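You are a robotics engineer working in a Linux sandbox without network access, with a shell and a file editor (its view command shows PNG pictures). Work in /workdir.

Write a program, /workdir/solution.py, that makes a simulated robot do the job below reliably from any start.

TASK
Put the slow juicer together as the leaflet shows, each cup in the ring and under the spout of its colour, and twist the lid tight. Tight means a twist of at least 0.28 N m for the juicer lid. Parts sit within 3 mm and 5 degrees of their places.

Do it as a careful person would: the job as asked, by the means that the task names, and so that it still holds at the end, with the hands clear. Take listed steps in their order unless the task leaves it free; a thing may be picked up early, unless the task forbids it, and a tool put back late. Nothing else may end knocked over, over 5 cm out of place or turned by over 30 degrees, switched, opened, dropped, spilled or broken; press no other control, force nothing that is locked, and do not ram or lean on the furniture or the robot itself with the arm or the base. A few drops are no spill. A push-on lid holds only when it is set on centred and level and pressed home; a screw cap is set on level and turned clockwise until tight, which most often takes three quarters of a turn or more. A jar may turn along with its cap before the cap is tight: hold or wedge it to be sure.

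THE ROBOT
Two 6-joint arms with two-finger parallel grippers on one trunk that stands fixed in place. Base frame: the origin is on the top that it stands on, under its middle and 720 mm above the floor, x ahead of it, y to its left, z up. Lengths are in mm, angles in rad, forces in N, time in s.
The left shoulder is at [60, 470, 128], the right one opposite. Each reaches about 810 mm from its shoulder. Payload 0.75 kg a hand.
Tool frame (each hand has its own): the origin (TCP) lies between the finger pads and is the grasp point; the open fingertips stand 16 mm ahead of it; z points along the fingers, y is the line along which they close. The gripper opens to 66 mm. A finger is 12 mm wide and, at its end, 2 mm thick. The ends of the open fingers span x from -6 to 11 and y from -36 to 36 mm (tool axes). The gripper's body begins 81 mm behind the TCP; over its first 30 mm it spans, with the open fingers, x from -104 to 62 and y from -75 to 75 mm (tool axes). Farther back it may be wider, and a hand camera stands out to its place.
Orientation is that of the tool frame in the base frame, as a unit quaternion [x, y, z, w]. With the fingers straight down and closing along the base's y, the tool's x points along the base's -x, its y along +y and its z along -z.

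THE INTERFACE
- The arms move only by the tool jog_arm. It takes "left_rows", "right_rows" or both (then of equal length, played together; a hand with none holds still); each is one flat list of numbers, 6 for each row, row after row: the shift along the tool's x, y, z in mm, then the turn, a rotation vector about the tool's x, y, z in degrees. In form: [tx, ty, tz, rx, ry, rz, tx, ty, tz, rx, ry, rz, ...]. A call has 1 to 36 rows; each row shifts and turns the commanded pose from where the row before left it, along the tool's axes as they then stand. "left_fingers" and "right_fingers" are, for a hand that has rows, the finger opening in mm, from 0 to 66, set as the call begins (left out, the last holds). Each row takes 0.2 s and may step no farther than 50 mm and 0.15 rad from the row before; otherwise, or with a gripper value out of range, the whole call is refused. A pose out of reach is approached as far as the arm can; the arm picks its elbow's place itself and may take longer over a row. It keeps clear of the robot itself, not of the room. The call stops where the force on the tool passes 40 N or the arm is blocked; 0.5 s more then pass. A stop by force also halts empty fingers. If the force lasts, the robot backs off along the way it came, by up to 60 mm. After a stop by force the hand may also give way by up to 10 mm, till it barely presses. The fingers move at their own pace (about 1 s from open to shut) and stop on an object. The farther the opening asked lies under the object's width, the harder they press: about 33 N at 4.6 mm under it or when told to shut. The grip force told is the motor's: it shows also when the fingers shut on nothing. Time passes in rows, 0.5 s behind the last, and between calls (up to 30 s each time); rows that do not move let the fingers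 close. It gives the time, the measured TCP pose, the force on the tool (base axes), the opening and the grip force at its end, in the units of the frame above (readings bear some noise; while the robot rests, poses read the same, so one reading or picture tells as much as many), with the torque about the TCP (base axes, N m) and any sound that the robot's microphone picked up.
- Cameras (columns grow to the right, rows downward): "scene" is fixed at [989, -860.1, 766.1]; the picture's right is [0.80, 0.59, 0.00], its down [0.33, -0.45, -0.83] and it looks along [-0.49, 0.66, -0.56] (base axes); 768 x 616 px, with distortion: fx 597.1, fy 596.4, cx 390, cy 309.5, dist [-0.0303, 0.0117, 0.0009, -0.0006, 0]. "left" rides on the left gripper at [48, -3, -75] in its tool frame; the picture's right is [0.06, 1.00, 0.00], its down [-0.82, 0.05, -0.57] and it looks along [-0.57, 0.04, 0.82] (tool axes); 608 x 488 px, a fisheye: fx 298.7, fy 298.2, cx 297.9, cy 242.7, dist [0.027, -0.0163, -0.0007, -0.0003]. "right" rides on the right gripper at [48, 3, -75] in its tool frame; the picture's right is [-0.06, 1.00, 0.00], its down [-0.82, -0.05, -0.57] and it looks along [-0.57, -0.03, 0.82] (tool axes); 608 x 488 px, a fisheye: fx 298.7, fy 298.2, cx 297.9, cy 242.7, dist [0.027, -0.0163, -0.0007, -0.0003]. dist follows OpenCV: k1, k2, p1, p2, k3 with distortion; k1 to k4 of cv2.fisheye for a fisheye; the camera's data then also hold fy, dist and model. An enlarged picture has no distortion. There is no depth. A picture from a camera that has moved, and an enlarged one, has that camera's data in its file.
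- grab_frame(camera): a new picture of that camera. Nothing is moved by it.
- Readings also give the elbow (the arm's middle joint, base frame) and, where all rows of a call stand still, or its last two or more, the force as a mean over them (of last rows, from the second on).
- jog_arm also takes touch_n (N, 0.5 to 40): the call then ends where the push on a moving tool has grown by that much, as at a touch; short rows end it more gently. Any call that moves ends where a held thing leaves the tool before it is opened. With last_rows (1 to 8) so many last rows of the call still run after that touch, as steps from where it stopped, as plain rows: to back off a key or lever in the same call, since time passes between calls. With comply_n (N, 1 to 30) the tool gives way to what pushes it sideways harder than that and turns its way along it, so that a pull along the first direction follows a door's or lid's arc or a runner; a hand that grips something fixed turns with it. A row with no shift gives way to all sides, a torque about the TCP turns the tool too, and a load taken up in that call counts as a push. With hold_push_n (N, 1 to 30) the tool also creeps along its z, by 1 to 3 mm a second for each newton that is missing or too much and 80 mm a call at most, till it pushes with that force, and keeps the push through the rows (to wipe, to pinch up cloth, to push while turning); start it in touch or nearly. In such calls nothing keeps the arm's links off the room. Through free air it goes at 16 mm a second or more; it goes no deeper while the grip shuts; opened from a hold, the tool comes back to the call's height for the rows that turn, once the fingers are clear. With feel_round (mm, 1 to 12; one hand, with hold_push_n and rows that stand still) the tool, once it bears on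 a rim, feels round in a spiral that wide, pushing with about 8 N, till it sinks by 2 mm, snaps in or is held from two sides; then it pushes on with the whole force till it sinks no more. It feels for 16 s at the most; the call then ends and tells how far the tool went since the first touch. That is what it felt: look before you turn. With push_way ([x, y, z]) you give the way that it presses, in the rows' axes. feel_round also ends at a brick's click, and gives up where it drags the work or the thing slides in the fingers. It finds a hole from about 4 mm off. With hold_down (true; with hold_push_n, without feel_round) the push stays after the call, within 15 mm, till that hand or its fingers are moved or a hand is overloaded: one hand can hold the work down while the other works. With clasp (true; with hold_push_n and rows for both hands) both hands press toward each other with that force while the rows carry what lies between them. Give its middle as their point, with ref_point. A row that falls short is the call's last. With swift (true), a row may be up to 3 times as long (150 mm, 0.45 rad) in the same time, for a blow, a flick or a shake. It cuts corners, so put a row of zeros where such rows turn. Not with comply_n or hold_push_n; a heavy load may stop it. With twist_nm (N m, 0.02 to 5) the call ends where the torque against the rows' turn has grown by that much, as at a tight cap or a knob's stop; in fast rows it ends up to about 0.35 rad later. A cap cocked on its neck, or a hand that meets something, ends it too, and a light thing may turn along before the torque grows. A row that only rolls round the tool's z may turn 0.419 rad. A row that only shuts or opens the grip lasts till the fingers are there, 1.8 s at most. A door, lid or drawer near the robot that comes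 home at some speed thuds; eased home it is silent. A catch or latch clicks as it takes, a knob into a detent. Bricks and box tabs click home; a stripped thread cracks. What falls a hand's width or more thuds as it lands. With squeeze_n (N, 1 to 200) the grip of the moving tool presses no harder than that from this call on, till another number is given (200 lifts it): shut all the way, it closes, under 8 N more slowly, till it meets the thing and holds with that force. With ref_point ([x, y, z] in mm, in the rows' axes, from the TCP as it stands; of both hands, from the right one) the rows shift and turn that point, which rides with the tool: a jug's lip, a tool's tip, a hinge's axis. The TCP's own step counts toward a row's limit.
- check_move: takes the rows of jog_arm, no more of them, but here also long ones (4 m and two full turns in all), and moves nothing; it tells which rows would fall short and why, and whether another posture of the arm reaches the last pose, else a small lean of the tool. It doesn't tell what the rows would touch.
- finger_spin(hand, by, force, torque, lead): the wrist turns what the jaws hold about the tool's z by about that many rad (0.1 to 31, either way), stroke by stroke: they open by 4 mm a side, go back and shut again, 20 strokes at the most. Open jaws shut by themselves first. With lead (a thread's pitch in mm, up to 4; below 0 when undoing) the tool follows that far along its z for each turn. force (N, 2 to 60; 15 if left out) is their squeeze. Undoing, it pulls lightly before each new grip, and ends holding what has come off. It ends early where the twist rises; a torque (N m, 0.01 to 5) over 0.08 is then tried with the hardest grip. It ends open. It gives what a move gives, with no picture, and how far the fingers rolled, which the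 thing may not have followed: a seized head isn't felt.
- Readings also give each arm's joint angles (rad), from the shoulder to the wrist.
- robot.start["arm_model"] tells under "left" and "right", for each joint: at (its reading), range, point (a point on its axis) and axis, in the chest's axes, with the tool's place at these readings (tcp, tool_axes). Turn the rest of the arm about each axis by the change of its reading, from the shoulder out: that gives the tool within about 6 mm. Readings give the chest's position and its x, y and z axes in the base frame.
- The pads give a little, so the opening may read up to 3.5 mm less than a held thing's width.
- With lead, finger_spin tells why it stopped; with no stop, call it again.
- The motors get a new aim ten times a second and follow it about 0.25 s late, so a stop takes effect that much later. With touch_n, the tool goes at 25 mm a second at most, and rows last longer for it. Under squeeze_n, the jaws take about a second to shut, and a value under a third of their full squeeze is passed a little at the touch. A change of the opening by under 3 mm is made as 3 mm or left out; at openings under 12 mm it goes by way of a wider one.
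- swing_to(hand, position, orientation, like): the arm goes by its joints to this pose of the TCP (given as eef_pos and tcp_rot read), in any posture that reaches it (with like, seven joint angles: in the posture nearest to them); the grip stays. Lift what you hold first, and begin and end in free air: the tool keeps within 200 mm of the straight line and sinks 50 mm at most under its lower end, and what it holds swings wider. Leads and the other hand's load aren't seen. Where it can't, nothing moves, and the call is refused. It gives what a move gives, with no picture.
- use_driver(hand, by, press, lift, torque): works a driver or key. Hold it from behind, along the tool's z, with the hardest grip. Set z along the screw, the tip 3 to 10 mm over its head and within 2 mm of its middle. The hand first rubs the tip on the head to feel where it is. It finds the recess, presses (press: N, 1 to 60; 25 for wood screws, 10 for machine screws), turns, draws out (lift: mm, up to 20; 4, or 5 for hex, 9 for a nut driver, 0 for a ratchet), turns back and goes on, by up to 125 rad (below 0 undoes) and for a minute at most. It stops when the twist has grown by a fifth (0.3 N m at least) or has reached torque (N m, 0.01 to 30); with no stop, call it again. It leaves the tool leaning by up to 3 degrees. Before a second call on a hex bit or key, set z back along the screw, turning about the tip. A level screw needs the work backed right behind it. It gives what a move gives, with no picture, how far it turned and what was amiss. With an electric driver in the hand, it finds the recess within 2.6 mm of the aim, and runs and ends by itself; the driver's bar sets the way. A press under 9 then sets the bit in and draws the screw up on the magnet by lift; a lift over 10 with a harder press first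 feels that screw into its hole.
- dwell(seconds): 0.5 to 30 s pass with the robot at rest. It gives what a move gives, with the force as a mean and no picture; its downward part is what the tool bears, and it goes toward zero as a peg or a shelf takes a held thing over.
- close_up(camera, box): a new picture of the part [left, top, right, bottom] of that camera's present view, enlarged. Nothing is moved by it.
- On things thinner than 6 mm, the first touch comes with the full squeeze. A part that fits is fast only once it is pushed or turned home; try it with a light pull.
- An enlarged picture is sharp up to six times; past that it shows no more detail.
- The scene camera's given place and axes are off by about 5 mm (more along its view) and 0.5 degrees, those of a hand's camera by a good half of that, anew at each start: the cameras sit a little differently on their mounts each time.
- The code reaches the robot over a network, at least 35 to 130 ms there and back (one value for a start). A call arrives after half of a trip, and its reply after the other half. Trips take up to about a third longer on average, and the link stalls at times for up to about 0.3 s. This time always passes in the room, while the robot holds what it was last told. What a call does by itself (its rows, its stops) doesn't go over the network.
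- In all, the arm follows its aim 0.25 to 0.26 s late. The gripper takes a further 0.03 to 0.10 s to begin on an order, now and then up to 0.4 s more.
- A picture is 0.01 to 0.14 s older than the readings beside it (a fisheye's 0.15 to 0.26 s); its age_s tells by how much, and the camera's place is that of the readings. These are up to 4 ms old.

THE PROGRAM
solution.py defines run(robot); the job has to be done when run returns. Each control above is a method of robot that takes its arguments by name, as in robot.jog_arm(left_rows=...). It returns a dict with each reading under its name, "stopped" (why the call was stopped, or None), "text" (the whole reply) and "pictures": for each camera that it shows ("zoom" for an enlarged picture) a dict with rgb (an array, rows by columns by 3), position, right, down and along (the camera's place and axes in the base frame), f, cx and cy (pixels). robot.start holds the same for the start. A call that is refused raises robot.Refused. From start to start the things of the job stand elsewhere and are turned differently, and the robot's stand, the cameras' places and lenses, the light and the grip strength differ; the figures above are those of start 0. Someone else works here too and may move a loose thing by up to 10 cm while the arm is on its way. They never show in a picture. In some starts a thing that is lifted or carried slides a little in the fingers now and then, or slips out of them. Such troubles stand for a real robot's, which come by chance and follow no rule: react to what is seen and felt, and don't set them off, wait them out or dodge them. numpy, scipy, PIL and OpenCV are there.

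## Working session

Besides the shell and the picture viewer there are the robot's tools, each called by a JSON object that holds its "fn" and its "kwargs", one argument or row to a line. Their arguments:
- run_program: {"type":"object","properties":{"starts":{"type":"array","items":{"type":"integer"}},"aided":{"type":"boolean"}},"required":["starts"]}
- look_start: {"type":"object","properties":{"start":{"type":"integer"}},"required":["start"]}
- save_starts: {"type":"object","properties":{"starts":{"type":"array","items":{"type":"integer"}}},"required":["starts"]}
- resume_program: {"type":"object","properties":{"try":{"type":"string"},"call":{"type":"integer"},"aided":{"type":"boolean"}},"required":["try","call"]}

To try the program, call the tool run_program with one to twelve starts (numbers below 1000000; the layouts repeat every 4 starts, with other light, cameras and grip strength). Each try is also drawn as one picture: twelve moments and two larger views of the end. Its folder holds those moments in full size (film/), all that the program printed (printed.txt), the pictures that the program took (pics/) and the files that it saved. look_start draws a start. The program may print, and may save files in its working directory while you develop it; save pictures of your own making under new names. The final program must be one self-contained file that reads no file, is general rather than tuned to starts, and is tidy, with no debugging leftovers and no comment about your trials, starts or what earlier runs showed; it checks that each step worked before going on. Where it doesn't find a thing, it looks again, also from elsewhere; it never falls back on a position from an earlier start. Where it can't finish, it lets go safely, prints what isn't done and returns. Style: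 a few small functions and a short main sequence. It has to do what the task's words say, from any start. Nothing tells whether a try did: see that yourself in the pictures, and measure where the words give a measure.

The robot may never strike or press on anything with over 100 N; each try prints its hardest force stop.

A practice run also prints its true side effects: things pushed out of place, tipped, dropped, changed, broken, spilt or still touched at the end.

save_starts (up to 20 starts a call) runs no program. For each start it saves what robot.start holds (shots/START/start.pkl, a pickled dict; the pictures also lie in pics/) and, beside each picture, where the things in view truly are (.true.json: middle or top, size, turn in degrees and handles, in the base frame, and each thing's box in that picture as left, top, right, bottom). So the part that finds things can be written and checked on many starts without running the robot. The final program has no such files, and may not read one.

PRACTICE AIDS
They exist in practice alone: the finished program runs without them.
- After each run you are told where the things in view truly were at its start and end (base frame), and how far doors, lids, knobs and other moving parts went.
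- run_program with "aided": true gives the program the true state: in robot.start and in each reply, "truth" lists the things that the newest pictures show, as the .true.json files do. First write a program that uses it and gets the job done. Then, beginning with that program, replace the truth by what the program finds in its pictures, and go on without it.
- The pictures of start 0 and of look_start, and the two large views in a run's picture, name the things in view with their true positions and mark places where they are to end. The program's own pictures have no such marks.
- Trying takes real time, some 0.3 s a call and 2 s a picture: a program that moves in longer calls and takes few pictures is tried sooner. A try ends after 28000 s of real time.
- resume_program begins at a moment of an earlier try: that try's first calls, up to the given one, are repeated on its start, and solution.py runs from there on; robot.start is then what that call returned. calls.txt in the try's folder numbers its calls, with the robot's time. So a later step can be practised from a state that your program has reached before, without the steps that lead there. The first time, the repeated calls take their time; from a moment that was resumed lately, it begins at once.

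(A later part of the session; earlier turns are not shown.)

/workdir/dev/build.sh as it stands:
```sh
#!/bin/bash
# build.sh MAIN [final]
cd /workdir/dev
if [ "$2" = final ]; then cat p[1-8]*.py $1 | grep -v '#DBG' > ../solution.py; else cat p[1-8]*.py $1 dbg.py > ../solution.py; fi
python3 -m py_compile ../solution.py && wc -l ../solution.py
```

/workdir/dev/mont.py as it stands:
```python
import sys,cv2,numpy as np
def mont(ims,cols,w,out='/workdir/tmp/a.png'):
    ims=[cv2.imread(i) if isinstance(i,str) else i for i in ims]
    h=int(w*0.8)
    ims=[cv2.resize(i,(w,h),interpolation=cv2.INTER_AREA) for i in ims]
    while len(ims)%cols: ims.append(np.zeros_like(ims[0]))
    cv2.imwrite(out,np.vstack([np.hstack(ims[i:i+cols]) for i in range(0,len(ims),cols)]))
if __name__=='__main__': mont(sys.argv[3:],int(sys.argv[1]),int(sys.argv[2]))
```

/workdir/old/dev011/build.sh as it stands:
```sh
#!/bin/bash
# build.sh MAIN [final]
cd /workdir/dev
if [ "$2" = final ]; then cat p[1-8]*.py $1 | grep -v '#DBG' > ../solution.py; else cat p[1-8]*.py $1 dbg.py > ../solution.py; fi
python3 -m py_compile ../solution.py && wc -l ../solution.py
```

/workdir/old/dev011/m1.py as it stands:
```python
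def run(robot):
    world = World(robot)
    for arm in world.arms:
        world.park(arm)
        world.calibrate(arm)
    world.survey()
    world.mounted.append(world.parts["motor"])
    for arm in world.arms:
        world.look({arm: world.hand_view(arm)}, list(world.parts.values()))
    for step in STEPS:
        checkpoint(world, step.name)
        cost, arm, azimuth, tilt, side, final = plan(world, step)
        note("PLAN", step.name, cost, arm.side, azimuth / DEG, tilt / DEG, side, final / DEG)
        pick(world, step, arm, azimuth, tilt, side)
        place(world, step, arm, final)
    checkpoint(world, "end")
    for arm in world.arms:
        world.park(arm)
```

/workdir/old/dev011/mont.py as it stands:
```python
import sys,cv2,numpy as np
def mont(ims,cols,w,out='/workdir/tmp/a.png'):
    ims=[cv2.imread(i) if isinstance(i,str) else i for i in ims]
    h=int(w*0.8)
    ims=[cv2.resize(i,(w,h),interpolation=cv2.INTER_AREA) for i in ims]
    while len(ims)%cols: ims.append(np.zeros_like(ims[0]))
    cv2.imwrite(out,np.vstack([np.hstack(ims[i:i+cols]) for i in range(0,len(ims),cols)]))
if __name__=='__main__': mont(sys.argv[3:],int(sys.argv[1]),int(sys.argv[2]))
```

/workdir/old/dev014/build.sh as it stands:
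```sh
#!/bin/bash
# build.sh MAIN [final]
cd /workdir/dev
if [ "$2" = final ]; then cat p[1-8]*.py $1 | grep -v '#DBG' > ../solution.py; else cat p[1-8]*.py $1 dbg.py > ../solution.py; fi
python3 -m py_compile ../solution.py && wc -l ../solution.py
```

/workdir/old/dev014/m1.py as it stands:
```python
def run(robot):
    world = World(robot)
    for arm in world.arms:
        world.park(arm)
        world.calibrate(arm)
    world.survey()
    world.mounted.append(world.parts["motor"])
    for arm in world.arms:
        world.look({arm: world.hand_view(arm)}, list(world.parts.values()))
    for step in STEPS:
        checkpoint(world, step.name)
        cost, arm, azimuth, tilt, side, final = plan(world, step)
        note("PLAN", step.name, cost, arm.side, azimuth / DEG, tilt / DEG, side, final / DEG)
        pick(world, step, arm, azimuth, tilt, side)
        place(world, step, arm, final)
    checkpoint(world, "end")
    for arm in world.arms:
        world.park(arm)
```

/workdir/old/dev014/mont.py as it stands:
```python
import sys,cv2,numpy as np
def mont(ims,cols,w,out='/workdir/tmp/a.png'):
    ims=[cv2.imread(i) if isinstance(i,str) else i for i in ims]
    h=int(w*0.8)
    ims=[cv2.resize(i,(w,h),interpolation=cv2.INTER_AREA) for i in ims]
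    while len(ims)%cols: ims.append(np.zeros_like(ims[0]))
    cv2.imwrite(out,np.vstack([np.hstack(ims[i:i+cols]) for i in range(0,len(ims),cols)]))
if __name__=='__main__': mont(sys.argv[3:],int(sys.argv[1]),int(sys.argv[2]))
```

```bash
cd /workdir; cat dev/p8*.py dev/m1.py dev/dbg.py
```

```text
# ---------------------------------------------------------------- the job

ROUGH = np.array([2.5, 2.5, 4, 1.5, 1.5, 1.5])                  # leeways: mm and degrees
FINE = np.array([1.0, 1.0, 2, 0.7, 0.7, 0.5])


@dataclass
class Step:
    """How a part goes on.  Heights are those of the part over its seat."""
    name: str
    base: str               # the part that it sits on
    seat: tuple             # where, in that one's frame
    hold: tuple             # radius and height at which the pads take it
    width: float            # how wide it is there
    opening: float
    tilts: tuple            # how far the hand may lean (degrees), the best first
    heights: tuple          # where it is lined up; it is brought in at the first
    gate: float             # where its tightest fit begins
    deep: float             # below this it is in and may be let go
    stop: float = 0         # it is lowered no farther than this
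    dip: float = 0          # it enters with one edge first, leaning by this many degrees ...
    bias: float = 0         # ... and shifted by this much away from that edge
    feel: float = 0         # it is turned through this many degrees till it takes


STEPS = [
    Step("juice cup", "motor", (-RING_X, 0, 11.3), (0, 70), 54, 66, (30, 40, 50), (45, 15), 6, 3),
    Step("pulp cup", "motor", (RING_X, 0, 11.3), (0, 70), 54, 66, (30, 40, 50), (45, 15), 6, 3),
    Step("drum", "motor", (0, 0, 124.1), (60.4, 74), 3, 28, (45, 52, 60), (80, 58, 18), 9.6, 2.5),
    Step("strainer", "drum", (0, 0, 4), (54.5, 80), 7, 26, (55, 62), (110, 92, 25), 15, 12.5,
         stop=10.5, dip=3, bias=1.5),
    Step("auger", "motor", (0, 0, 139), (0, 78), 17, 50, (45, 50, 55), (100, 82, 43), 33, 6, feel=60),
    Step("lid", "drum", (0, 0, 78), (0, 64), 47, 66, (60, 70), (52, 16), 7, 3, dip=2, bias=-1.5),
    Step("pusher", "lid", (0, 0, 32), (0, 78), 30, 60, (65, 72, 80), (85, 62), 53, 35, dip=4, bias=1.2),
]


@dataclass
class Grasp:
    """The hand points towards `azimuth`, leaning by `tilt`; it takes a rim on its left (`side` 1)
    or its right (-1)."""
    step: Step
    azimuth: float
    tilt: float
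    side: int

    def ahead(self):
        return np.array([np.cos(self.azimuth), np.sin(self.azimuth), 0])

    def across(self):
        return self.side * np.cross(UP, self.ahead())

    def on(self, T, back=0):
        """The tool's pose on a part at T, or `back` mm away from it on the way in or out."""
        radius, height = self.step.hold
        tool = tool_pose(apply(T, height * UP) + radius * self.across(), self.azimuth, self.tilt)
        return pose(back * (0.7 * UP - 0.3 * self.ahead() if radius else -tool[:3, 2])) @ tool

    def turned(self, angle):
        return replace(self, azimuth=self.azimuth + angle)


def seat_pose(world, step, height=0):
    base = world.parts[step.base].T
    return pose(apply(base, step.seat) + height * UP, heading(base[:, 0]) * UP)


def off_seat(world, step):
    """How a part lies against its seat: mm sideways, mm up, degrees of lean or of wrong turn."""
    part = world.parts[step.name]
    T = inv(seat_pose(world, step)) @ part.T
    angle = norm(rotvec(T)) if part.shape.handed else lean(T)
    return norm(apply(T, part.shape.fit_height * UP)[:2]), T[2, 3], angle / DEG


def grasp_cost(world, arm, grasp, T, rise):
    """How awkward and how cramped it is to hold a part at T and `rise` mm higher."""
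    tools = [grasp.on(T), grasp.on(T, 70)]
    points = np.concatenate([apply(tool, hand_points(grasp.step.opening)) for tool in tools])
    gap = world.clearance(points, [world.parts[grasp.step.name], *world.stack[1:]])
    skew = wrap(grasp.azimuth - heading(T[:3, 3] - arm.shoulder))
    return (arm.strain(tools[0]) + arm.strain(raised(tools[0], rise))
            + max(0, 2 - gap / 12) ** 2 + 0.3 * skew ** 2)


def plan(world, step):
    """The arm for a step, with its best grasps where the part stands and where it goes."""
    part, seat, options = world.parts[step.name], seat_pose(world, step), []
    arm = min(world.arms, key=lambda arm: norm(part.T[:3, 3] - arm.shoulder))
    picks, puts = (heading(T[:3, 3] - arm.shoulder) + np.arange(-70, 71, 10) * DEG for T in (part.T, seat))
    if part.shape.handed:
        puts = picks + wrap(heading(seat[:, 0]) - heading(part.T[:, 0]))
    for tilt, side in product(np.array(step.tilts) * DEG, (1, -1) if step.hold[0] else (1,)):
        takes, gives = ([Grasp(step, azimuth, tilt, side) for azimuth in ways] for ways in (picks, puts))
        costs = np.add.outer([grasp_cost(world, arm, g, part.T, 100) for g in takes],
                             [max(grasp_cost(world, arm, g.turned(turn * DEG), seat, step.heights[0])
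                                  for turn in {0, -step.feel}) for g in gives])
        costs += 0.2 * np.subtract.outer([arm.joints(g.on(part.T))[3] for g in takes],
                                         [arm.joints(g.on(seat))[3] for g in gives]) ** 2
        costs += 1e6 * part.shape.handed * (1 - np.eye(len(picks)))
        i, j = np.unravel_index(costs.argmin(), costs.shape)
        options.append((costs[i, j] + 0.5 * tilt, takes[i], gives[j]))
    cost, take, give = min(options, key=lambda option: option[0])
    note("PLAN", step.name, cost, arm.side, take.azimuth / DEG, give.azimuth / DEG, take.tilt / DEG, take.side)  #DBG
    return arm, take, give


def look_at_part(world, arm, part):
    """Measure a hand and the part that it is about to take, or has just taken, against each other."""
    views = {None: world.view(None, outline(part)), arm: world.view(arm)}
    tilt = 1.0 * (part.T[2, 3] > 2 * BOARD_Z)
    loose = ([part], apply(arm.tool, PAD), 2, 3) if arm.held else (
        [part], part.T[:3, 3], np.array([2, 2, 1]), np.array([tilt, tilt, part.shape.handed]))
    if not world.look(views, [part, *world.besides(part)], [loose, ([views[None]], part.T[:3, 3], 1, 0)]):
        raise Trouble(f"the {part.name} is not where it should be")


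def look_at_seat(world, arm, step):
    """Measure a part against what it goes on, in all the cameras that can see it."""
    part, helper, stack = world.parts[step.name], world.other(arm), world.stack
    around = np.r_[outline(part), outline(Body(part.shape, seat_pose(world, step, -25)))]
    views = {None: world.view(None, around)}
    if not step.seat[0]:
        views[helper] = world.view(helper, around)
    views[arm] = world.view(arm)
    loose = [([part], apply(arm.tool, PAD) if arm.held else part.T[:3, 3], 1.2, 1.5),
             ([views[None]], part.T[:3, 3], 1, 0)]
    if stack[1:]:
        loose.append((stack[1:], stack[1].T[:3, 3], np.array([0.4, 0.4, 0.1]), 0.15))
    seen = world.look(views, [part, *(p for p in world.besides(part) if is_near(p, stack[0]))], loose)
    note("  OFF", step.name, np.array(off_seat(world, step)), (part.T - seat_pose(world, step))[:2, 3])  #DBG
    return seen


def is_near(a, b):
    return norm((a.T - b.T)[:2, 3]) < 150


def close_in(world, arm, grasp):
    """Bring the open hand round its part, stage by stage under the cameras."""
    part = world.parts[grasp.step.name]
    for back, leeway in ((65, ROUGH), (0, 1.5 * FINE), (0, 1.5 * FINE), (0, 1.5 * FINE)):
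        look_at_part(world, arm, part)
        if not back and arm.is_at(grasp.on(part.T), 2 * FINE):
            return
        arm.go(grasp.on(part.T, back), leeway)


def pick(world, arm, grasp):
    step, part = grasp.step, world.parts[grasp.step.name]
    arm.grip(step.opening)
    world.travel(arm, raised(grasp.on(part.T, 65), 45))
    close_in(world, arm, grasp)
    note("grasp miss", arm.miss(arm.tool, grasp.on(part.T), 1))  #DBG
    arm.grip(0)
    note("width", arm.width)  #DBG
    if not -2 < (arm.width - step.width) / (1 + step.width / 25) < 3:
        raise Trouble(f"the fingers missed the {part.name}")
    arm.held, arm.in_hand = part, inv(arm.tool) @ part.T
    arm.follow(straight(arm.tool, raised(arm.tool, 30), 5))
    look_at_part(world, arm, part)


def watch(world, arm):
    """Put a free hand where its camera has a clear view of the top of the motor."""
    grasp = Grasp(STEPS[-1], heading(world.stack[0].T[:3, 3] - arm.shoulder), 50 * DEG, 1)
    place = apply(world.stack[0].T, 320 * UP) - 175 * grasp.ahead()
    arm.grip(66)
    world.travel(arm, tool_pose(place, grasp.azimuth, grasp.tilt))
    if arm.doubt > 2:
        world.take_bearings(arm)


def over_seat(world, arm, grasp, height):
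    """The tool's pose that holds its part `height` mm over the seat.

    A tight part comes leaning and a little aside, so that its low edge enters freely and guides
    the rest; it is centred and then set level as it passes its gate."""
    step, seat = grasp.step, seat_pose(world, grasp.step, height)
    tool = seat @ inv(arm.in_hand)
    turn = 0 if arm.held.shape.handed else grasp.azimuth - heading(tool[:, 2])
    dip = np.interp(height - step.gate, (-6, -2), (0, step.dip * DEG))
    bias = np.interp(height - step.gate, (-1, 2), (0, step.bias))
    return (about(apply(seat, arm.held.shape.fit_height * UP), dip * grasp.side * grasp.ahead(),
                  bias * grasp.across()) @ about(seat[:3, 3], turn * UP) @ tool)


def leeway_for(part, leeway):
    return leeway * [1, 1, 1, 1, 1, 1 if part.shape.handed else 6]


def line_up(world, arm, grasp, height):
    """Bring the held part to a height over its seat and see that it is there."""
    leeway = leeway_for(arm.held, FINE if height == grasp.step.heights[-1] else ROUGH / 1.5)
    for _ in range(3):
        arm.go(over_seat(world, arm, grasp, height), leeway)
        if arm.doubt > 1.2 and not look_at_seat(world, arm, grasp.step):
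            raise Trouble(f"the {grasp.step.name} was lost from sight")
        if arm.is_at(over_seat(world, arm, grasp, height), 1.3 * leeway):
            return


def lower(world, arm, grasp):
    """Let the held part down in small steps.  Where it bears on something, it is pressed only
    lightly, looked at and eased about.  Tells whether it went in."""
    step, leeway = grasp.step, leeway_for(arm.held, FINE * [1, 1, 0.5, 1, 1, 1])
    pressed, stalls = 0, 0
    for _ in range(70):
        height, stalled = off_seat(world, step)[1], pressed > 7
        note("   lower", height, pressed)  #DBG
        if stalled or height < step.stop:
            if not look_at_seat(world, arm, step):
                return False
            height, stalls = off_seat(world, step)[1], stalls + 1
            if height < step.deep and (height < step.stop + 3 or stalls > 2):
                return True
            if stalls > 4 + step.feel / 5:
                return False
            pressed -= 1
        drop = 0 if stalled else 2.5 if abs(height - step.gate) < 9 or height < 8 else 6
        goal, before = over_seat(world, arm, grasp, height - drop), arm.tool[2, 3]
        if stalled and step.feel and height > step.gate - 10:
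            grasp = grasp.turned(-5 * DEG)
        elif stalled and stalls > 1:
            way = np.array([np.cos(2.4 * stalls), np.sin(2.4 * stalls), 0])
            goal = about(arm.held.T[:3, 3], (-1) ** stalls * DEG * UP, 1.2 * way) @ goal
        arm.steer(goal, leeway)
        sunk = before - arm.tool[2, 3]
        pressed = max(0, pressed + drop - sunk) * (0.5 if sunk > 1.5 else 1)
    return False


def let_go(world, arm, grasp):
    """Take the push off, open the fingers and back away the way they came."""
    part = world.parts[grasp.step.name]
    arm.play(straight(arm.aim, raised(arm.aim, 5), 3))
    arm.held = None
    arm.grip(grasp.step.opening)
    grasp = replace(grasp, azimuth=heading(arm.tool[:, 2]))
    away = (grasp.on(part.T, 70) - grasp.on(part.T))[:3, 3]
    arm.follow(straight(arm.tool, pose(away) @ arm.tool, 7))


def is_seated(world, arm, step):
    """Look whether a part that was let go sits in its place."""
    part = world.parts[step.name]
    left_at = part.T
    for T in (seat_pose(world, step), left_at):
        part.T = T
        if look_at_seat(world, arm, step):
            return (np.abs(off_seat(world, step)) < (2.9, 3, 2.5)).all()
    return False


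def place(world, arm, grasp):
    step = grasp.step
    outward = pose(world.stack[0].T[:3, 0] * np.sign(step.seat[0]) * 20)
    world.travel(arm, outward @ over_seat(world, arm, grasp, step.heights[0]))
    if not look_at_seat(world, arm, step):
        raise Trouble(f"the {step.name} was lost from sight")
    arm.go(over_seat(world, arm, grasp, step.heights[0] - 8), ROUGH)
    for height in step.heights[1:-1]:
        line_up(world, arm, grasp, height)
    for _ in range(3):
        line_up(world, arm, grasp, step.heights[-1])
        checkpoint(world, "lined up " + step.name, arm=arm.side, grasp=vars(grasp) | {"step": step.name})  #DBG
        if lower(world, arm, grasp):
            return let_go(world, arm, grasp)
        arm.follow(straight(arm.tool, raised(arm.tool, step.heights[-1] + 12 - off_seat(world, step)[1]), 5))
    raise Trouble(f"the {step.name} did not go in")


def mount(world, step):
    checkpoint(world, step.name)  #DBG
    world.review(step.name)
    arm, take, give = plan(world, step)
    if not step.seat[0]:
        watch(world, world.other(arm))
    pick(world, arm, take)
    place(world, arm, give)
    if not is_seated(world, arm, step):
        raise Trouble(f"the {step.name} does not sit in its place")
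    if not step.seat[0]:
        world.stack.append(world.parts[step.name])


def get_ready(world):
    for arm in world.arms:
        world.park(arm)
        world.calibrate(arm)
    world.survey()
    for arm in world.arms:
        world.take_bearings(arm)
    for name in SHAPES:
        if name not in world.parts:
            world.find(name)
    world.stack.append(world.parts["motor"])


def run(robot):
    world = World(robot)
    get_ready(world)
    for step in STEPS[:6]:
        mount(world, step)
    checkpoint(world, "twist")  #DBG
    mount(world, STEPS[6])
    for arm in world.arms:
        world.park(arm)


# ---- development only
import pickle, time, os, traceback
np.set_printoptions(precision=1,suppress=True,linewidth=220)
_LOOKS=[]; _LOG=[None]; _REC=[]; _ROB=[None]
def note(*a):
    if _LOG[0] is None: _LOG[0]=open('log.txt','w')
    r=_ROB[0]
    print(f"[{r.n if r else 0}|{r.t if r else 0:.0f}]",*[f"{x:.2f}" if isinstance(x,(float,np.floating)) else x for x in a],file=_LOG[0],flush=True)
def show(world,views,bodies,others,match,rides,freedoms,good):
    r=_ROB[0]; ims=[]
    for v in views.values():
        im=cv2.cvtColor(v.rgb,cv2.COLOR_RGB2BGR); k=512/im.shape[0]; im=cv2.resize(im,None,fx=k,fy=k,interpolation=cv2.INTER_AREA)[:512]
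        for i,b in enumerate(bodies):
            for p in (visible_edges(v,b,list(bodies)+list(others))[1]+.5)*k-.5: cv2.circle(im,(int(p[0]*16),int(p[1]*16)),14,(255,0,255) if i==0 else (0,255,0),-1,cv2.LINE_AA,4)
        ims.append(im)
    cv2.putText(ims[0],str(r.n),(5,25),0,0.9,(0,255,255),2)
    name=f'look{r.n:04d}'
    while os.path.exists(name+'.jpg'): name+='b'
    cv2.imwrite(name+'.jpg',np.hstack(ims),[1,88])
    b=bodies[0]; t=r.truth.get(b.name); m=r.truth.get('motor')
    pc=lambda x:'--' if np.isnan(x) else f'{x*99:.0f}'
    note(' look' if good else ' BADLOOK',b.name,'|'.join((a.side[0] if a else 's')+':'+pc(row[0])+'/'+','.join(pc(x) for x in row[1:] if not np.isnan(x)) for a,row in zip(views,match)),
         *[np.round([norm((f.moved*f.spread)[:3]),norm((f.moved*f.spread)[3:])/DEG],1) for f in [*rides,*freedoms]],
         *(['est',np.r_[apply(b.T,[0,0,b.shape.height/2])[:2]-world.parts['motor'].T[:2,3],b.T[2,3],lean(b.T)/DEG],'TRUE',np.r_[np.subtract(t['centre'][:2],m['centre'][:2]),t['foot_top_z'][0],t.get('tilt',0)]] if t and m and 'motor' in world.parts else []))
def snapshot(world):
    return dict(parts={n:p.T for n,p in world.parts.items()},stack=[p.name for p in world.stack],scene=world.scene.T,
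            arms=[{k:v for k,v in vars(a).items() if k not in('robot','held')}|{'held':a.held and a.held.name} for a in world.arms])
def checkpoint(world,tag,**more):
    r=_ROB[0]; note('CHECKPOINT',tag,r.n)
    pickle.dump(snapshot(world)|more,open(f'state{r.n:04d}.pkl','wb'))
_look=World.look
def look(world,views,bodies,loose=()):
    r=_ROB[0]; keys=list(views.values())
    _LOOKS.append(snapshot(world)|dict(n=r.n,bodies=[b.name for b in bodies],loose=[([keys.index(m) if m in keys else m.name for m in g[0]],*g[1:]) for g in loose],
        views={a and a.side:dict(T=v.T,focal=v.focal,middle=v.middle,model=v.model,dist=v.dist,n=v.n) for a,v in views.items()},truth=dict(r.truth)))
    return _look(world,views,bodies,loose)
World.look=look
_view=World.view
def view(world,*a):
    v=_view(world,*a); v.n=_ROB[0].n; return v
World.view=view
def restore(robot,blob):
    import base64,zlib
    start,st=pickle.loads(zlib.decompress(base64.b64decode(blob)))
    for p in start['pictures'].values(): p['rgb']=np.zeros(p['rgb'],np.uint8)
    robot.start=start; robot.n=st['n']; world=World(robot)
    world.parts={n:Body(SHAPES[n],T,n) for n,T in st['parts'].items()}; world.stack=[world.parts[n] for n in st['stack']]; world.scene.T=st['scene']
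    for a,d in zip(world.arms,st['arms']): vars(a).update(d); a.held=world.parts.get(d['held'])
    return world,st
class Spy:
    def __init__(s,r): s.r=r; s.start=r.start; s.Refused=r.Refused; s.n=0; s.t=0; s.truth={}; s.keep('start',{},r.start)
    def keep(s,k,a,o):
        s.t=o.get('time_s',s.t)
        for t in o.get('truth') or []: s.truth[t['name'].replace('juicer ','')]=t
        _REC.append((k,a,{x:({c:{y:z for y,z in p.items() if y!='rgb'} for c,p in v.items()} if x=='pictures' else v) for x,v in o.items()}))
    def __getattr__(s,k):
        def f(**a):
            o=getattr(s.r,k)(**a); s.n+=1; s.keep(k,a,o)
            if o.get('stopped'): note('STOPPED',o['stopped'])
            extra=[l for l in o['text'].split('\n') if l and not l.startswith(('left_','right_','chest','time_s','left joints','right joints','taken','truth','stops so far')) and 'times; it has' not in l and l!=o.get('stopped')]
            if extra: note('TEXT',str(extra)[:400])
            return o
        return f
_run=run
def run(robot):
    _ROB[0]=Spy(robot)
    try: _run(_ROB[0])
    except Exception as e: note('EXC',traceback.format_exc()); print('EXC',repr(e)[:150])
    finally: pickle.dump(_REC,open('rec.pkl','wb')); pickle.dump(_LOOKS,open('looks.pkl','wb')); note('cpu',time.process_time())
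```

```bash
cd /workdir; dev/build.sh m1.py
```

```text
1366 ../solution.py
```

{"fn": "run_program", "kwargs": {
  "starts": [4,5],
  "aided": true
}}

```text
start 4: the program ran to its end; ended at 173 s after 137 calls; force stops 0; side effects: ju drum is still touched; picture: runs/015_start4/film.png
truly, at the start (base frame, mm): juicer motor middle [470.0, -50.0, 87.0], turned 89.0 degrees; juice cup middle [537.0, -410.0, 56.0], turned 90.0 degrees; pulp cup middle [548.0, 354.0, 56.0], turned 99.0 degrees; juicer drum middle [399.0, -340.0, 51.0], turned 90.0 degrees; juicer strainer middle [561.0, 214.0, 46.0], turned 99.0 degrees; juicer auger middle [537.0, -280.0, 51.0], turned 90.0 degrees; juicer pusher middle [416.0, 168.0, 50.0], turned 99.0 degrees; juicer lid middle [407.0, 308.0, 51.0], turned 99.0 degrees; grey draining board middle [477.0, 264.0, 4.0], turned 99.0 degrees; juicer leaflet middle [187.0, -25.0, 133.0], turned 95.0 degrees; white draining board middle [459.0, -340.0, 4.0], turned 90.0 degrees
truly, at the end (base frame, mm): juicer motor middle [470.0, -50.0, 87.0], turned 89.0 degrees; juice cup middle [469.0, -151.0, 62.0], turned 153.0 degrees; pulp cup middle [470.0, 59.0, 60.0], turned 48.0 degrees; juicer drum middle [510.0, -205.0, 166.0], turned -167.0 degrees; juicer strainer middle [561.0, 214.0, 46.0], turned 99.0 degrees; juicer auger middle [582.0, -268.0, 51.0], turned 55.0 degrees; juicer pusher middle [416.0, 168.0, 50.0], turned 99.0 degrees; juicer lid middle [407.0, 308.0, 51.0], turned 99.0 degrees; white draining board middle [459.0, -340.0, 4.0], turned 90.0 degrees; juicer leaflet middle [187.0, -25.0, 133.0], turned 95.0 degrees; grey draining board middle [477.0, 264.0, 4.0], turned 99.0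 degrees
EXC Trouble("a place is out of the right arm's reach")

start 5: the program ran to its end; ended at 596 s after 489 calls; force stops 0; side effects: none; picture: runs/015_start5/film.png
truly, at the start (base frame, mm): juicer motor middle [469.0, -45.0, 87.0], turned 86.0 degrees; juice cup middle [572.0, -418.0, 56.0], turned 97.0 degrees; pulp cup middle [537.0, 378.0, 56.0], turned 90.0 degrees; juicer drum middle [426.0, -366.0, 51.0], turned 97.0 degrees; juicer strainer middle [528.0, 238.0, 46.0], turned 90.0 degrees; juicer auger middle [556.0, -289.0, 51.0], turned 97.0 degrees; juicer pusher middle [378.0, 214.0, 50.0], turned 90.0 degrees; juicer lid middle [390.0, 354.0, 51.0], turned 90.0 degrees; juicer leaflet middle [173.0, -33.0, 133.0], turned 92.0 degrees; grey draining board middle [453.0, 300.0, 4.0], turned 90.0 degrees; white draining board middle [486.0, -358.0, 4.0], turned 97.0 degrees
truly, at the end (base frame, mm): juicer motor middle [469.0, -45.0, 87.0], turned 86.0 degrees; juice cup middle [461.0, -153.0, 60.0], turned 161.0 degrees; pulp cup middle [476.0, 63.0, 60.0], turned 35.0 degrees; juicer drum middle [468.0, -45.0, 168.0], turned 87.0 degrees; juicer strainer middle [468.0, -45.0, 167.0], turned 88.0 degrees; juicer auger middle [469.0, -45.0, 182.0], turned 86.0 degrees; juicer pusher middle [468.0, -46.0, 277.0], turned 108.0 degrees; juicer lid middle [468.0, -45.0, 245.0], turned 84.0 degrees; white draining board middle [486.0, -358.0, 4.0], turned 97.0 degrees; grey draining board middle [453.0, 300.0, 4.0], turned 90.0 degrees
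```

```bash
cd /workdir; cut -c1-230 runs/015_start4/log.txt | tail -120
```

```text
[31|41] width 54.30
[34|43]  look juice cup s:98/84,75|r:75/30,61 [1.1 0.2] [1.2 0.3] [0.2 0. ] est [  64.2 -361.8   37.     0.3] TRUE [  65. -362.   37.    0.]
[34|43] travel right gap 28 up 100.00 80.70 q [ 0.5  0.2  1.7  0.4  0.9 -0.9] 0
[36|51]   arrived [-2.8 -1.2 -1.1 -0.3  0.1  0.4]
[38|51]  look juice cup s:96/88|r:83/80 [3.5 0.8] [0.6 0.6] [0.2 0. ] est [  -8.9 -131.2   54.8    0.2] TRUE [  -8. -130.   56.    0.]
[38|51]   OFF juice cup [24.2 43.5  0.2] [ -6.9 -23.2]
[40|54]       steer [ 6.9  0.  -6.3 -2.6 15.2 15.8] [ 0. -0.  0.] [ 0.3 -0.1 -2.1 -0.3  0.7  0.3] [-4.1 -3.6 -0.8]
[41|56]       steer [  0.   16.3  51.8  30.8 -68.5 -46.7] [-0.  0. 16.] [-1.7 -1.  -0.9 -0.3  0.6 -0.3] [ 1.5 -0.8  1.9]
[42|57]       steer [  0.    0.    0.    2.5  -2.4 -10. ] [-0. -0. -0.] [-1.5  0.9 -1.3  0.1  0.3  0.4] [ 1.1 -0.8  2.2]
[43|58]       steer [ 0.   0.   0.  -8.6 -0.8  6.9] [-0. -0. -0.] [-0.6 -0.7 -2.7 -0.3 -0.1  0.5] [ 1.5 -0.1  1. ]
[44|58]       steer [ 0.   0.   0.   0.  -0.7  9.6] [-0. -0. -0.] [-2.4 -0.9 -2.9 -0.2  0.4  0.2] [-0.1 -1.1  0.5]
[45|59]       steer [ 0.   0.   0.  -0.7 -6.6  2.1] [-0. -0. -0.] [-1.1 -1.5 -3.2 -0.3  0.3 -0.1] [-2.2 -2.2  0. ]
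[47|59]  look juice cup s:96/85|r:82/77 [0.6 0.2] [0.1 0.1] [0.4 0. ] est [  -5.5 -108.2   23.9    0.4] TRUE [  -5. -107.   25.    0.]
[47|59]   OFF juice cup [ 3.6 12.6  0.4] [-3.6 -0.4]
[48|61]       steer [  0.    0.    0.   -7.2 -10.9  15.2] [-0. -0. -0.] [ 1.4 -0.7 -2.6 -0.1 -0.  -1. ] [-0.5 -1.  -0.5]
[49|62]       steer [  0.    0.    0.    6.2   9.  -15.5] [-0. -0. -0.] [ 0.6 -0.4 -2.8 -0.2  0.1 -1. ] [ 0.3 -0.4  1.5]
[50|63]       steer [  0.    0.    0.    2.7   6.  -10. ] [-0. -0. -0.] [-0.4  0.1 -3.1 -0.1  0.1 -0.1] [0.3 0.9 0.6]
[51|64]       steer [ 0.   0.   0.  -2.3  1.7  1.9] [-0. -0. -0.] [-0.6  0.3 -3.2 -0.1  0.1 -0.1] [ 1.4  0.8 -0.1]
[52|65]       steer [ 0.   0.   0.  -3.8  1.1  4.5] [-0. -0. -0.] [-1.5 -3.  -4.5 -0.8  0.3 -0.1] [-0.6 -2.1  0.2]
[53|66]       steer [ 0.   0.   0.  12.6 -6.3 -6.8] [-0. -0. -0.] [-2.  -0.1 -3.7 -0.2  0.4 -0.1] [-2.8 -2.3  0.5]
[54|66]       steer [ 0.   0.   0.  -3.4 -4.3  1.1] [-0. -0. -0.] [ 0.3 -0.6 -3.6 -0.2 -0.1 -0.2] [-0.9 -2.3  0.4]
[55|67]       steer [0.  0.  0.  1.8 3.4 1.7] [-0. -0. -0.] [-1.4  0.7 -3.4 -0.1  0.3 -0.2] [-0.9 -1.   0.2]
[56|68]       steer [ 0.   0.   0.  -7.2 -0.9  4.9] [-0. -0. -0.] [-0.3  0.2 -4.3 -0.2  0.  -0.2] [1.8 0.6 0.8]
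[57|69]       steer [ 0.   0.   0.  -2.9  2.   4.1] [-0. -0. -0.] [-1.3 -0.5 -4.7 -0.4  0.2 -0.2] [-1.  -1.1  0.9]
[57|69] CHECKPOINT lined up juice cup 57
[57|69]    lower 10.35 0
[58|70]       steer [  0.    0.   15.9   7.5 -23.8  -2.5] [-0. -0.  0.] [ 0.2 -0.6  1.  -0.1 -0.1 -0.4] [-0.1  0.6  1.5]
[58|70]    lower 8.81 0.48
[59|71]       steer [ 0.   7.5  0.   4.   1.4 -8.4] [-0.  0. -0.] [-1.2 -1.  -0.5 -0.3  0.2 -0.5] [-2.  -0.9  0.2]
[59|71]    lower 5.83 0.00
[60|72]       steer [ 0.   8.4  0.   4.9 -4.6 -9.6] [-0.  0. -0.] [-0.3 -1.1 -1.2 -0.5  0.2 -0.7] [ 0.1 -0.9  0.8]
[60|72]    lower 2.09 0.00
[61|72]       steer [  0.    0.   16.7  14.1 -22.1 -11.4] [-0. -0.  0.] [ 1.2 -0.4 -1.  -0.  -0.4 -0.9] [1.1 0.1 3.3]
[61|72]    lower -1.46 0.00
[63|72]  look juice cup s:91/87|r:82/75 [0.3 0.2] [0.  0.3] [0.5 0. ] est [  -3.8 -107.8   10.9    0.4] TRUE [  -3. -107.   12.    0.]
[63|72]   OFF juice cup [ 1.5 -0.4  0.4] [-1.5 -0.1]
[68|78]  look juice cup s:89/84|r:87/74 [0.7 0.2] [1.6 0.1] [0.4 0. ] est [  -3.6 -107.9   10.9    0.1] TRUE [  -3. -107.   12.    0.]
[68|78]   OFF juice cup [ 1.5 -0.4  0.1] [-1.5 -0. ]
[68|78] CHECKPOINT pulp cup 68
[69|78]  look pulp cup s:98/ est [ 81.4 404.9   8.2   0. ] TRUE [ 78. 404.   8.   0.]
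[69|78] PLAN pulp cup 0.36 left -23.75 -75.61 30.00 1
[70|80] travel left gap 28 up 0.00 0.00 q [-0.2  0.1  1.7 -0.2  0.8  0.3] 0
[72|84]   arrived [-0.4  0.1 -0.2  0.1 -0.  -0.2]
[74|84]  look pulp cup s:98/99,99|l:86/81,91,90,61 [4.7 0.2] [0.2 0. ] [0.4 0. ] est [ 81.1 404.8   7.9   0. ] TRUE [ 78. 404.   8.   0.]
[77|88]  look pulp cup s:96/99,99|l:82/78,94,58,24 [0.4 0.1] [0.1 0. ] [0.3 0. ] est [ 81.  404.8   7.9   0. ] TRUE [ 78. 404.   8.   0.]
[79|92]       steer [0.  0.  0.  5.  8.4 0. ] [ 0. -0.  0.] [ 1.8 -0.8  1.   0.5  0.2 -0.4] [-4.7  1.7 -0.1]
[80|93]       steer [  0.    0.    0.    5.4   7.9 -12.7] [ 0. -0.  0.] [ 1.3  0.1  0.4  0.5  0.6 -0. ] [-2.   0.9  0.1]
[82|93]  look pulp cup s:97/99|l:80/82,85,68 [0.5 0.1] [0.1 0. ] [0.3 0. ] est [ 81.  404.8   7.8   0. ] TRUE [ 78. 404.   8.   0.]
[82|93] grasp miss [ 1.  -0.2 -0.2  0.4  0.6 -0.1]
[83|95] width 54.70
[86|97]  look pulp cup s:98/95,96|l:88/82,93,59 [0.3 0.1] [0.6 0.1] [0.4 0. ] est [ 78.2 405.8  36.8   0.3] TRUE [ 75. 405.  37.   0.]
[86|97] travel left gap 28 up 80.00 60.50 q [-0.7  0.5  1.3 -0.4  1.   0.8] 0
[88|105]   arrived [ 0.3 -0.  -0.1 -0.1 -0.2 -0.6]
[90|105]  look pulp cup s:97/86|l:83/84 [2.7 0.3] [0.1 0.2] [0.6 0. ] est [  3.5 126.8  55.3   0.2] TRUE [  2. 126.  55.   0.]
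[90|105]   OFF pulp cup [19.  44.   0.2] [ 1.2 19. ]
[94|109]  look pulp cup s:97/81|l:82/81 [0.5 0.1] [0.1 0.2] [0.6 0. ] est [  2.3 109.   25.5   0.3] TRUE [  1. 109.  26.   0.]
[94|109]   OFF pulp cup [ 0.9 14.2  0.3] [-0.1  0.9]
[94|109] CHECKPOINT lined up pulp cup 94
[94|109]    lower 14.24 0
[95|110]       steer [ 0.   5.5  0.  -5.2 -2.7 18.9] [ 0.  0. -0.] [-1.   0.1 -1.4  0.3  0.2  0.1] [ 0.1 -0.6  1.1]
[95|110]    lower 10.36 0.00
[96|111]       steer [  0.    0.   10.5  -1.  -16.9   0.2] [ 0. -0.  0.] [ 0.6 -0.8 -0.2 -0.1 -0.2  0.1] [ 1.7 -1.1  0.5]
[96|111]    lower 7.67 0.00
[97|112]       steer [ 0.   0.   8.5  0.2 -7.4 -4.4] [ 0. -0.  0.] [ 0.1  0.2  0.7  0.1 -0.2  0.1] [1.  0.1 0.8]
[97|112]    lower 5.88 0.35
[98|113]       steer [  0.    0.    9.9  -2.8 -12.9  -4.4] [ 0. -0.  0.] [-0.8 -0.4 -0.  -0.2  0.1  0.7] [ 1.8 -1.2  1.4]
[98|113]    lower 3.37 0.18
[99|113]       steer [  0.    0.    9.5   0.8 -13.3   1.6] [ 0. -0.  0.] [ 1.4 -0.4 -0.1 -0.3 -0.5  1. ] [ 1.4 -0.6  5.4]
[99|113]    lower 0.82 0.06
[100|114]       steer [ 0.   4.2  0.  -1.8  4.2  2.3] [ 0.  0. -0.] [ 1.5 -0.5  2.4 -0.3 -0.5  1.1] [ 2.8 -2.4  5.3]
[100|114]    lower 0.72 2.47
[101|115]       steer [ 0.   4.1  0.  -1.4  4.9  3.1] [ 0.  0. -0.] [ 1.2 -0.4  2.5 -0.3 -0.5  1.1] [ 1.6 -0.2  4.4]
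[101|115]    lower 0.72 4.97
[102|116]       steer [ 0.   4.2  0.  -1.   3.6  1.4] [ 0.  0. -0.] [-1.1 -0.4  2.4 -0.5  0.3  1.1] [-2.5  2.5  5.9]
[102|116]    lower 0.66 7.41
[104|116]  look pulp cup s:95/82|l:80/73 [0.6 0.1] [0.2 0.6] [0.8 0. ] est [  1.3 108.7  10.9   0.2] TRUE [  0. 108.  12.   0.]
[104|116]   OFF pulp cup [ 1.3 -0.4  0.2] [-1.   0.9]
[109|122]  look pulp cup s:94/82|l:92/80 [0.5 0.4] [1.6 0. ] [1.1 0. ] est [  0.8 108.8  11.2   0. ] TRUE [  0. 109.  12.   0.]
[109|122]   OFF pulp cup [ 1.6 -0.1  0. ] [-1.3  0.8]
[109|122] CHECKPOINT drum 109
[110|122]  BADLOOK drum s:85/ est [ -71.  -287.7    8.7    0. ] TRUE [ -71. -290.    8.    0.]
[110|122] travel left gap 28 up 20.00 0.00 q [ 0.  -0.4  1.6  0.   1.7  0. ] 0.01
[112|128]   arrived [-1.2  1.3 -0.4 -0.2 -0.1  0.1]
[112|128] travel right gap 28 up 20.00 0.00 q [ 0.  -0.4  1.6  0.   1.7  0. ] 0.01
[114|133]   arrived [-1.4  0.8  0.3  0.2  0.2  0.3]
[116|133]  look drum s:88/ est [ -71.  -287.6    8.8    0. ] TRUE [ -71. -290.    8.    0.]
[116|133] PLAN drum 5.83 right -49.04 129.41 45.00 1
[117|138] travel left gap 28 up 0.00 0.00 q [-0.9 -0.1  1.6  0.   0.8  0. ] 0
[119|143]   arrived [-0.4 -1.5 -0.2  0.3 -0.3  0.3]
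[120|143]  look drum l:71/73,67,48,82,95 [4.4 0.7] est [ -71.7 -288.6    8.     0. ] TRUE [ -71. -290.    8.    0.]
[121|146] travel right gap 28 up 0.00 0.00 q [ 0.8  0.2  1.7 -0.8  1.4  1.9] 0
[123|150]   arrived [-1.1 -1.4  0.2 -0.1  0.  -0. ]
[125|150]  look drum s:86/67,90,71|r:80/72 [2.9 0.2] [0.4 0. ] [0.9 0. ] est [ -71.8 -288.9    7.9    0. ] TRUE [ -71. -290.    8.    0.]
[128|154]  look drum s:84/69,86,72|r:77/67 [0.4 0.3] [0.2 0. ] [1. 0.] est [ -71.9 -289.1    7.7    0. ] TRUE [ -71. -290.    8.    0.]
[131|157]  look drum s:81/59,85,74|r:80/61 [0.4 0.3] [0.2 0. ] [0.8 0. ] est [ -71.9 -289.3    7.7    0. ] TRUE [ -71. -290.    8.    0.]
[131|157] grasp miss [ 0.2 -0.9 -0.8  0.3 -0.3 -0.1]
[132|159] width 3.20
[135|161]  look drum s:79/73,87,75|r:72/66 [0.9 0.4] [1.7 3.2] [0.2 0. ] est [ -74.1 -286.3   36.2    0.3] TRUE [ -74. -287.   36.    0.]
[135|161] travel right gap -28.21 up 0.00 0.00 q [ 0.5  0.9  0.2  0.9  2.1 -1.3] 4.01
[137|173] EXC Traceback (most recent call last):
  File "solution.py", line 1364, in run
    try: _run(_ROB[0])
         ~~~~^^^^^^^^^
  File "solution.py", line 1291, in run
    mount(world, step)
    ~~~~~^^^^^^^^^^^^^
  File "solution.py", line 1267, in mount
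    place(world, arm, give)
    ~~~~~^^^^^^^^^^^^^^^^^^
  File "solution.py", line 1245, in place
    world.travel(arm, outward @ over_seat(world, arm, grasp, step.heights[0]))
    ~~~~~~~~~~~~^^^^^^^^^^^^^^^^^^^^^^^^^^^^^^^^^^^^^^^^^^^^^^^^^^^^^^^^^^^^^^
  File "solution.py", line 969, in travel
    arm.follow(arm.sweep(arm.tool, b, pace) + straight(b, goal, pace))
    ~~~~~~~~~~^^^^^^^^^^^^^^^^^^^^^^^^^^^^^^^^^^^^^^^^^^^^^^^^^^^^^^^^
  File "solution.py", line 717, in follow
    raise Trouble(f"a place is out of the {self.side} arm's reach")
<run_path>.Trouble: a place is out of the right arm's reach

[137|173] cpu 38.20
```

View /workdir/runs/015_start4/film.png

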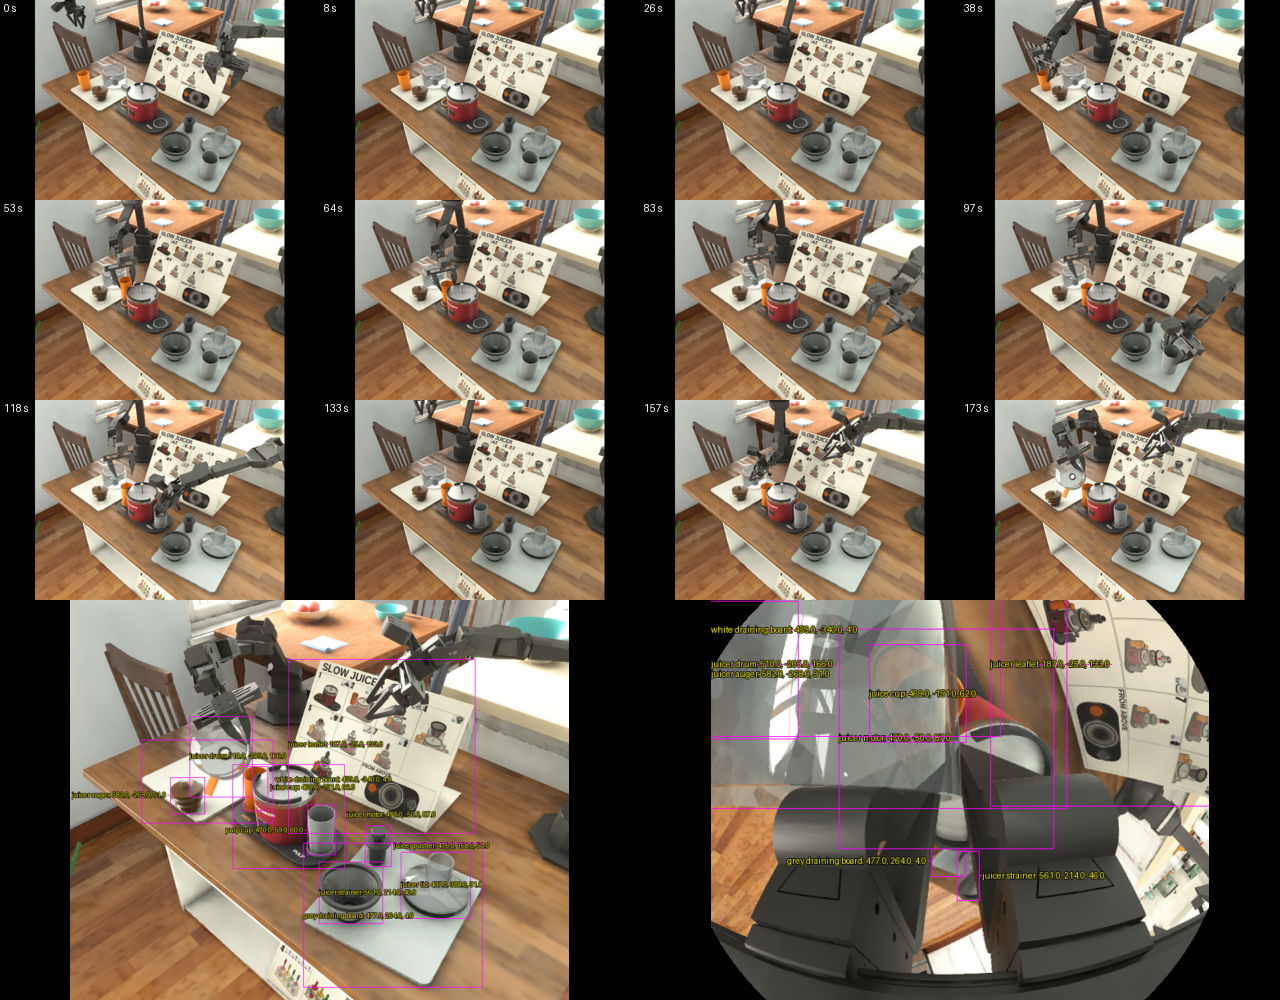

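```bash
cd /workdir; cut -c1-200 runs/015_start4/log.txt | head -32; ls runs/015_start4 | head -50; python3 dev/mont.py 2 1400 runs/015_start4/look0110.jpg runs/015_start4/look0116.jpg
```

```text
[0|0] travel left gap 28 up 0.00 0.00 q [ 0.  -0.4  1.6  0.   1.7  0. ] 0.01
[2|4]   arrived [-0.6 -0.4 -0.9 -0.1 -0.2  0.2]
[3|4] mount left 0.98 [-4.8 -0.6  3.6 -0.  -0.   0. ]
[3|4] travel right gap 28 up 0.00 0.00 q [ 0.  -0.4  1.6  0.   1.7  0. ] 0.01
[5|7]   arrived [-1.7  0.3 -0.9 -0.2 -0.1  0.2]
[6|7] mount right 0.93 [ 0.3  3.5  6.1 -0.  -0.   0. ]
[8|7]  look motor s:83/
[9|7]  look strainer s:88/ est [ 91.  263.8   5.5   0. ] TRUE [ 91. 264.   8.   0.]
[10|7]  look lid s:73/ est [-61.1 358.7   6.4   0. ] TRUE [-63. 358.   8.   0.]
[11|7]  look drum s:73/ est [ -70.9 -288.5    9.8    0. ] TRUE [ -71. -290.    8.    0.]
[12|7]  look juice cup s:94/ est [  65.5 -361.1    8.9    0. ] TRUE [  67. -360.    8.    0.]
[13|7]  look pulp cup s:88/ est [ 80.1 404.4   6.1   0. ] TRUE [ 78. 404.   8.   0.]
[14|7]  look pusher s:74/ est [-52.5 218.2   5.6   0. ] TRUE [-54. 218.   8.   0.]
[15|7]  look auger s:74/ est [  63.3 -235.4    4.8    0. ] TRUE [  67. -230.    8.    0.]
[16|7]  look lid l:65/77,70,72,82 [1.5 1.5] est [-60.5 359.4   8.    0. ] TRUE [-63. 358.   8.   0.]
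[17|7]  look drum r:66/63,40,67,63,99 [5.3 4.5] est [ -71.6 -288.7    8.     0. ] TRUE [ -71. -290.    8.    0.]
[17|7] CHECKPOINT juice cup 17
[18|7]  look juice cup s:94/ est [  66.2 -359.2    8.1    0. ] TRUE [  67. -360.    8.    0.]
[18|7] PLAN juice cup 0.44 right 6.88 67.43 30.00 1
[19|27] travel right gap 28 up 0.00 0.00 q [ 0.1 -0.   1.8  0.   0.8 -0. ] 0
[21|30]   arrived [ 0.1 -0.4 -1.5 -0.4  0.2 -0.1]
[23|30]  look juice cup s:93/79,73|r:73/71,86,62 [4.  1.7] [0.3 0. ] [0.7 0. ] est [  66.2 -359.2    8.2    0. ] TRUE [  67. -360.    8.    0.]
[26|34]  look juice cup s:92/78,73|r:71/79,81,65 [1.6 0.1] [0.1 0. ] [0.8 0. ] est [  66.2 -359.2    8.1    0. ] TRUE [  67. -360.    8.    0.]
[28|39]       steer [  0.    0.    0.   22.9   0.8 -12.2] [ 0. -0.  0.] [ 0.8 -0.1 -1.3  0.5  0.2 -0.1] [-2.6  0.7  1.1]
[30|39]  look juice cup s:91/79,74|r:72/53 [1.7 0.1] [0.5 0. ] [0.5 0. ] est [  65.9 -359.6    7.9    0. ] TRUE [  67. -360.    8.    0.]
[30|39] grasp miss [-0.3 -0.2 -0.9  0.9  0.2 -0.1]
[31|41] width 54.30
[34|43]  look juice cup s:98/84,75|r:75/30,61 [1.1 0.2] [1.2 0.3] [0.2 0. ] est [  64.2 -361.8   37.     0.3] TRUE [  65. -362.   37.    0.]
[34|43] travel right gap 28 up 100.00 80.70 q [ 0.5  0.2  1.7  0.4  0.9 -0.9] 0
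[36|51]   arrived [-2.8 -1.2 -1.1 -0.3  0.1  0.4]
[38|51]  look juice cup s:96/88|r:83/80 [3.5 0.8] [0.6 0.6] [0.2 0. ] est [  -8.9 -131.2   54.8    0.2] TRUE [  -8. -130.   56.    0.]
[38|51]   OFF juice cup [24.2 43.5  0.2] [ -6.9 -23.2]
calls.txt
film
film.png
log.txt
look0008.jpg
look0009.jpg
look0010.jpg
look0011.jpg
look0012.jpg
look0013.jpg
look0014.jpg
look0015.jpg
look0016.jpg
look0017.jpg
look0018.jpg
look0023.jpg
look0026.jpg
look0030.jpg
look0034.jpg
look0038.jpg
look0047.jpg
look0063.jpg
look0068.jpg
look0069.jpg
look0074.jpg
look0077.jpg
look0082.jpg
look0086.jpg
look0090.jpg
look0094.jpg
look0104.jpg
look0109.jpg
look0110.jpg
look0116.jpg
look0120.jpg
look0125.jpg
look0128.jpg
look0131.jpg
look0135.jpg
looks.pkl
pics
printed.txt
rec.pkl
solution.py
state0017.pkl
state0057.pkl
state0068.pkl
state0094.pkl
state0109.pkl
```

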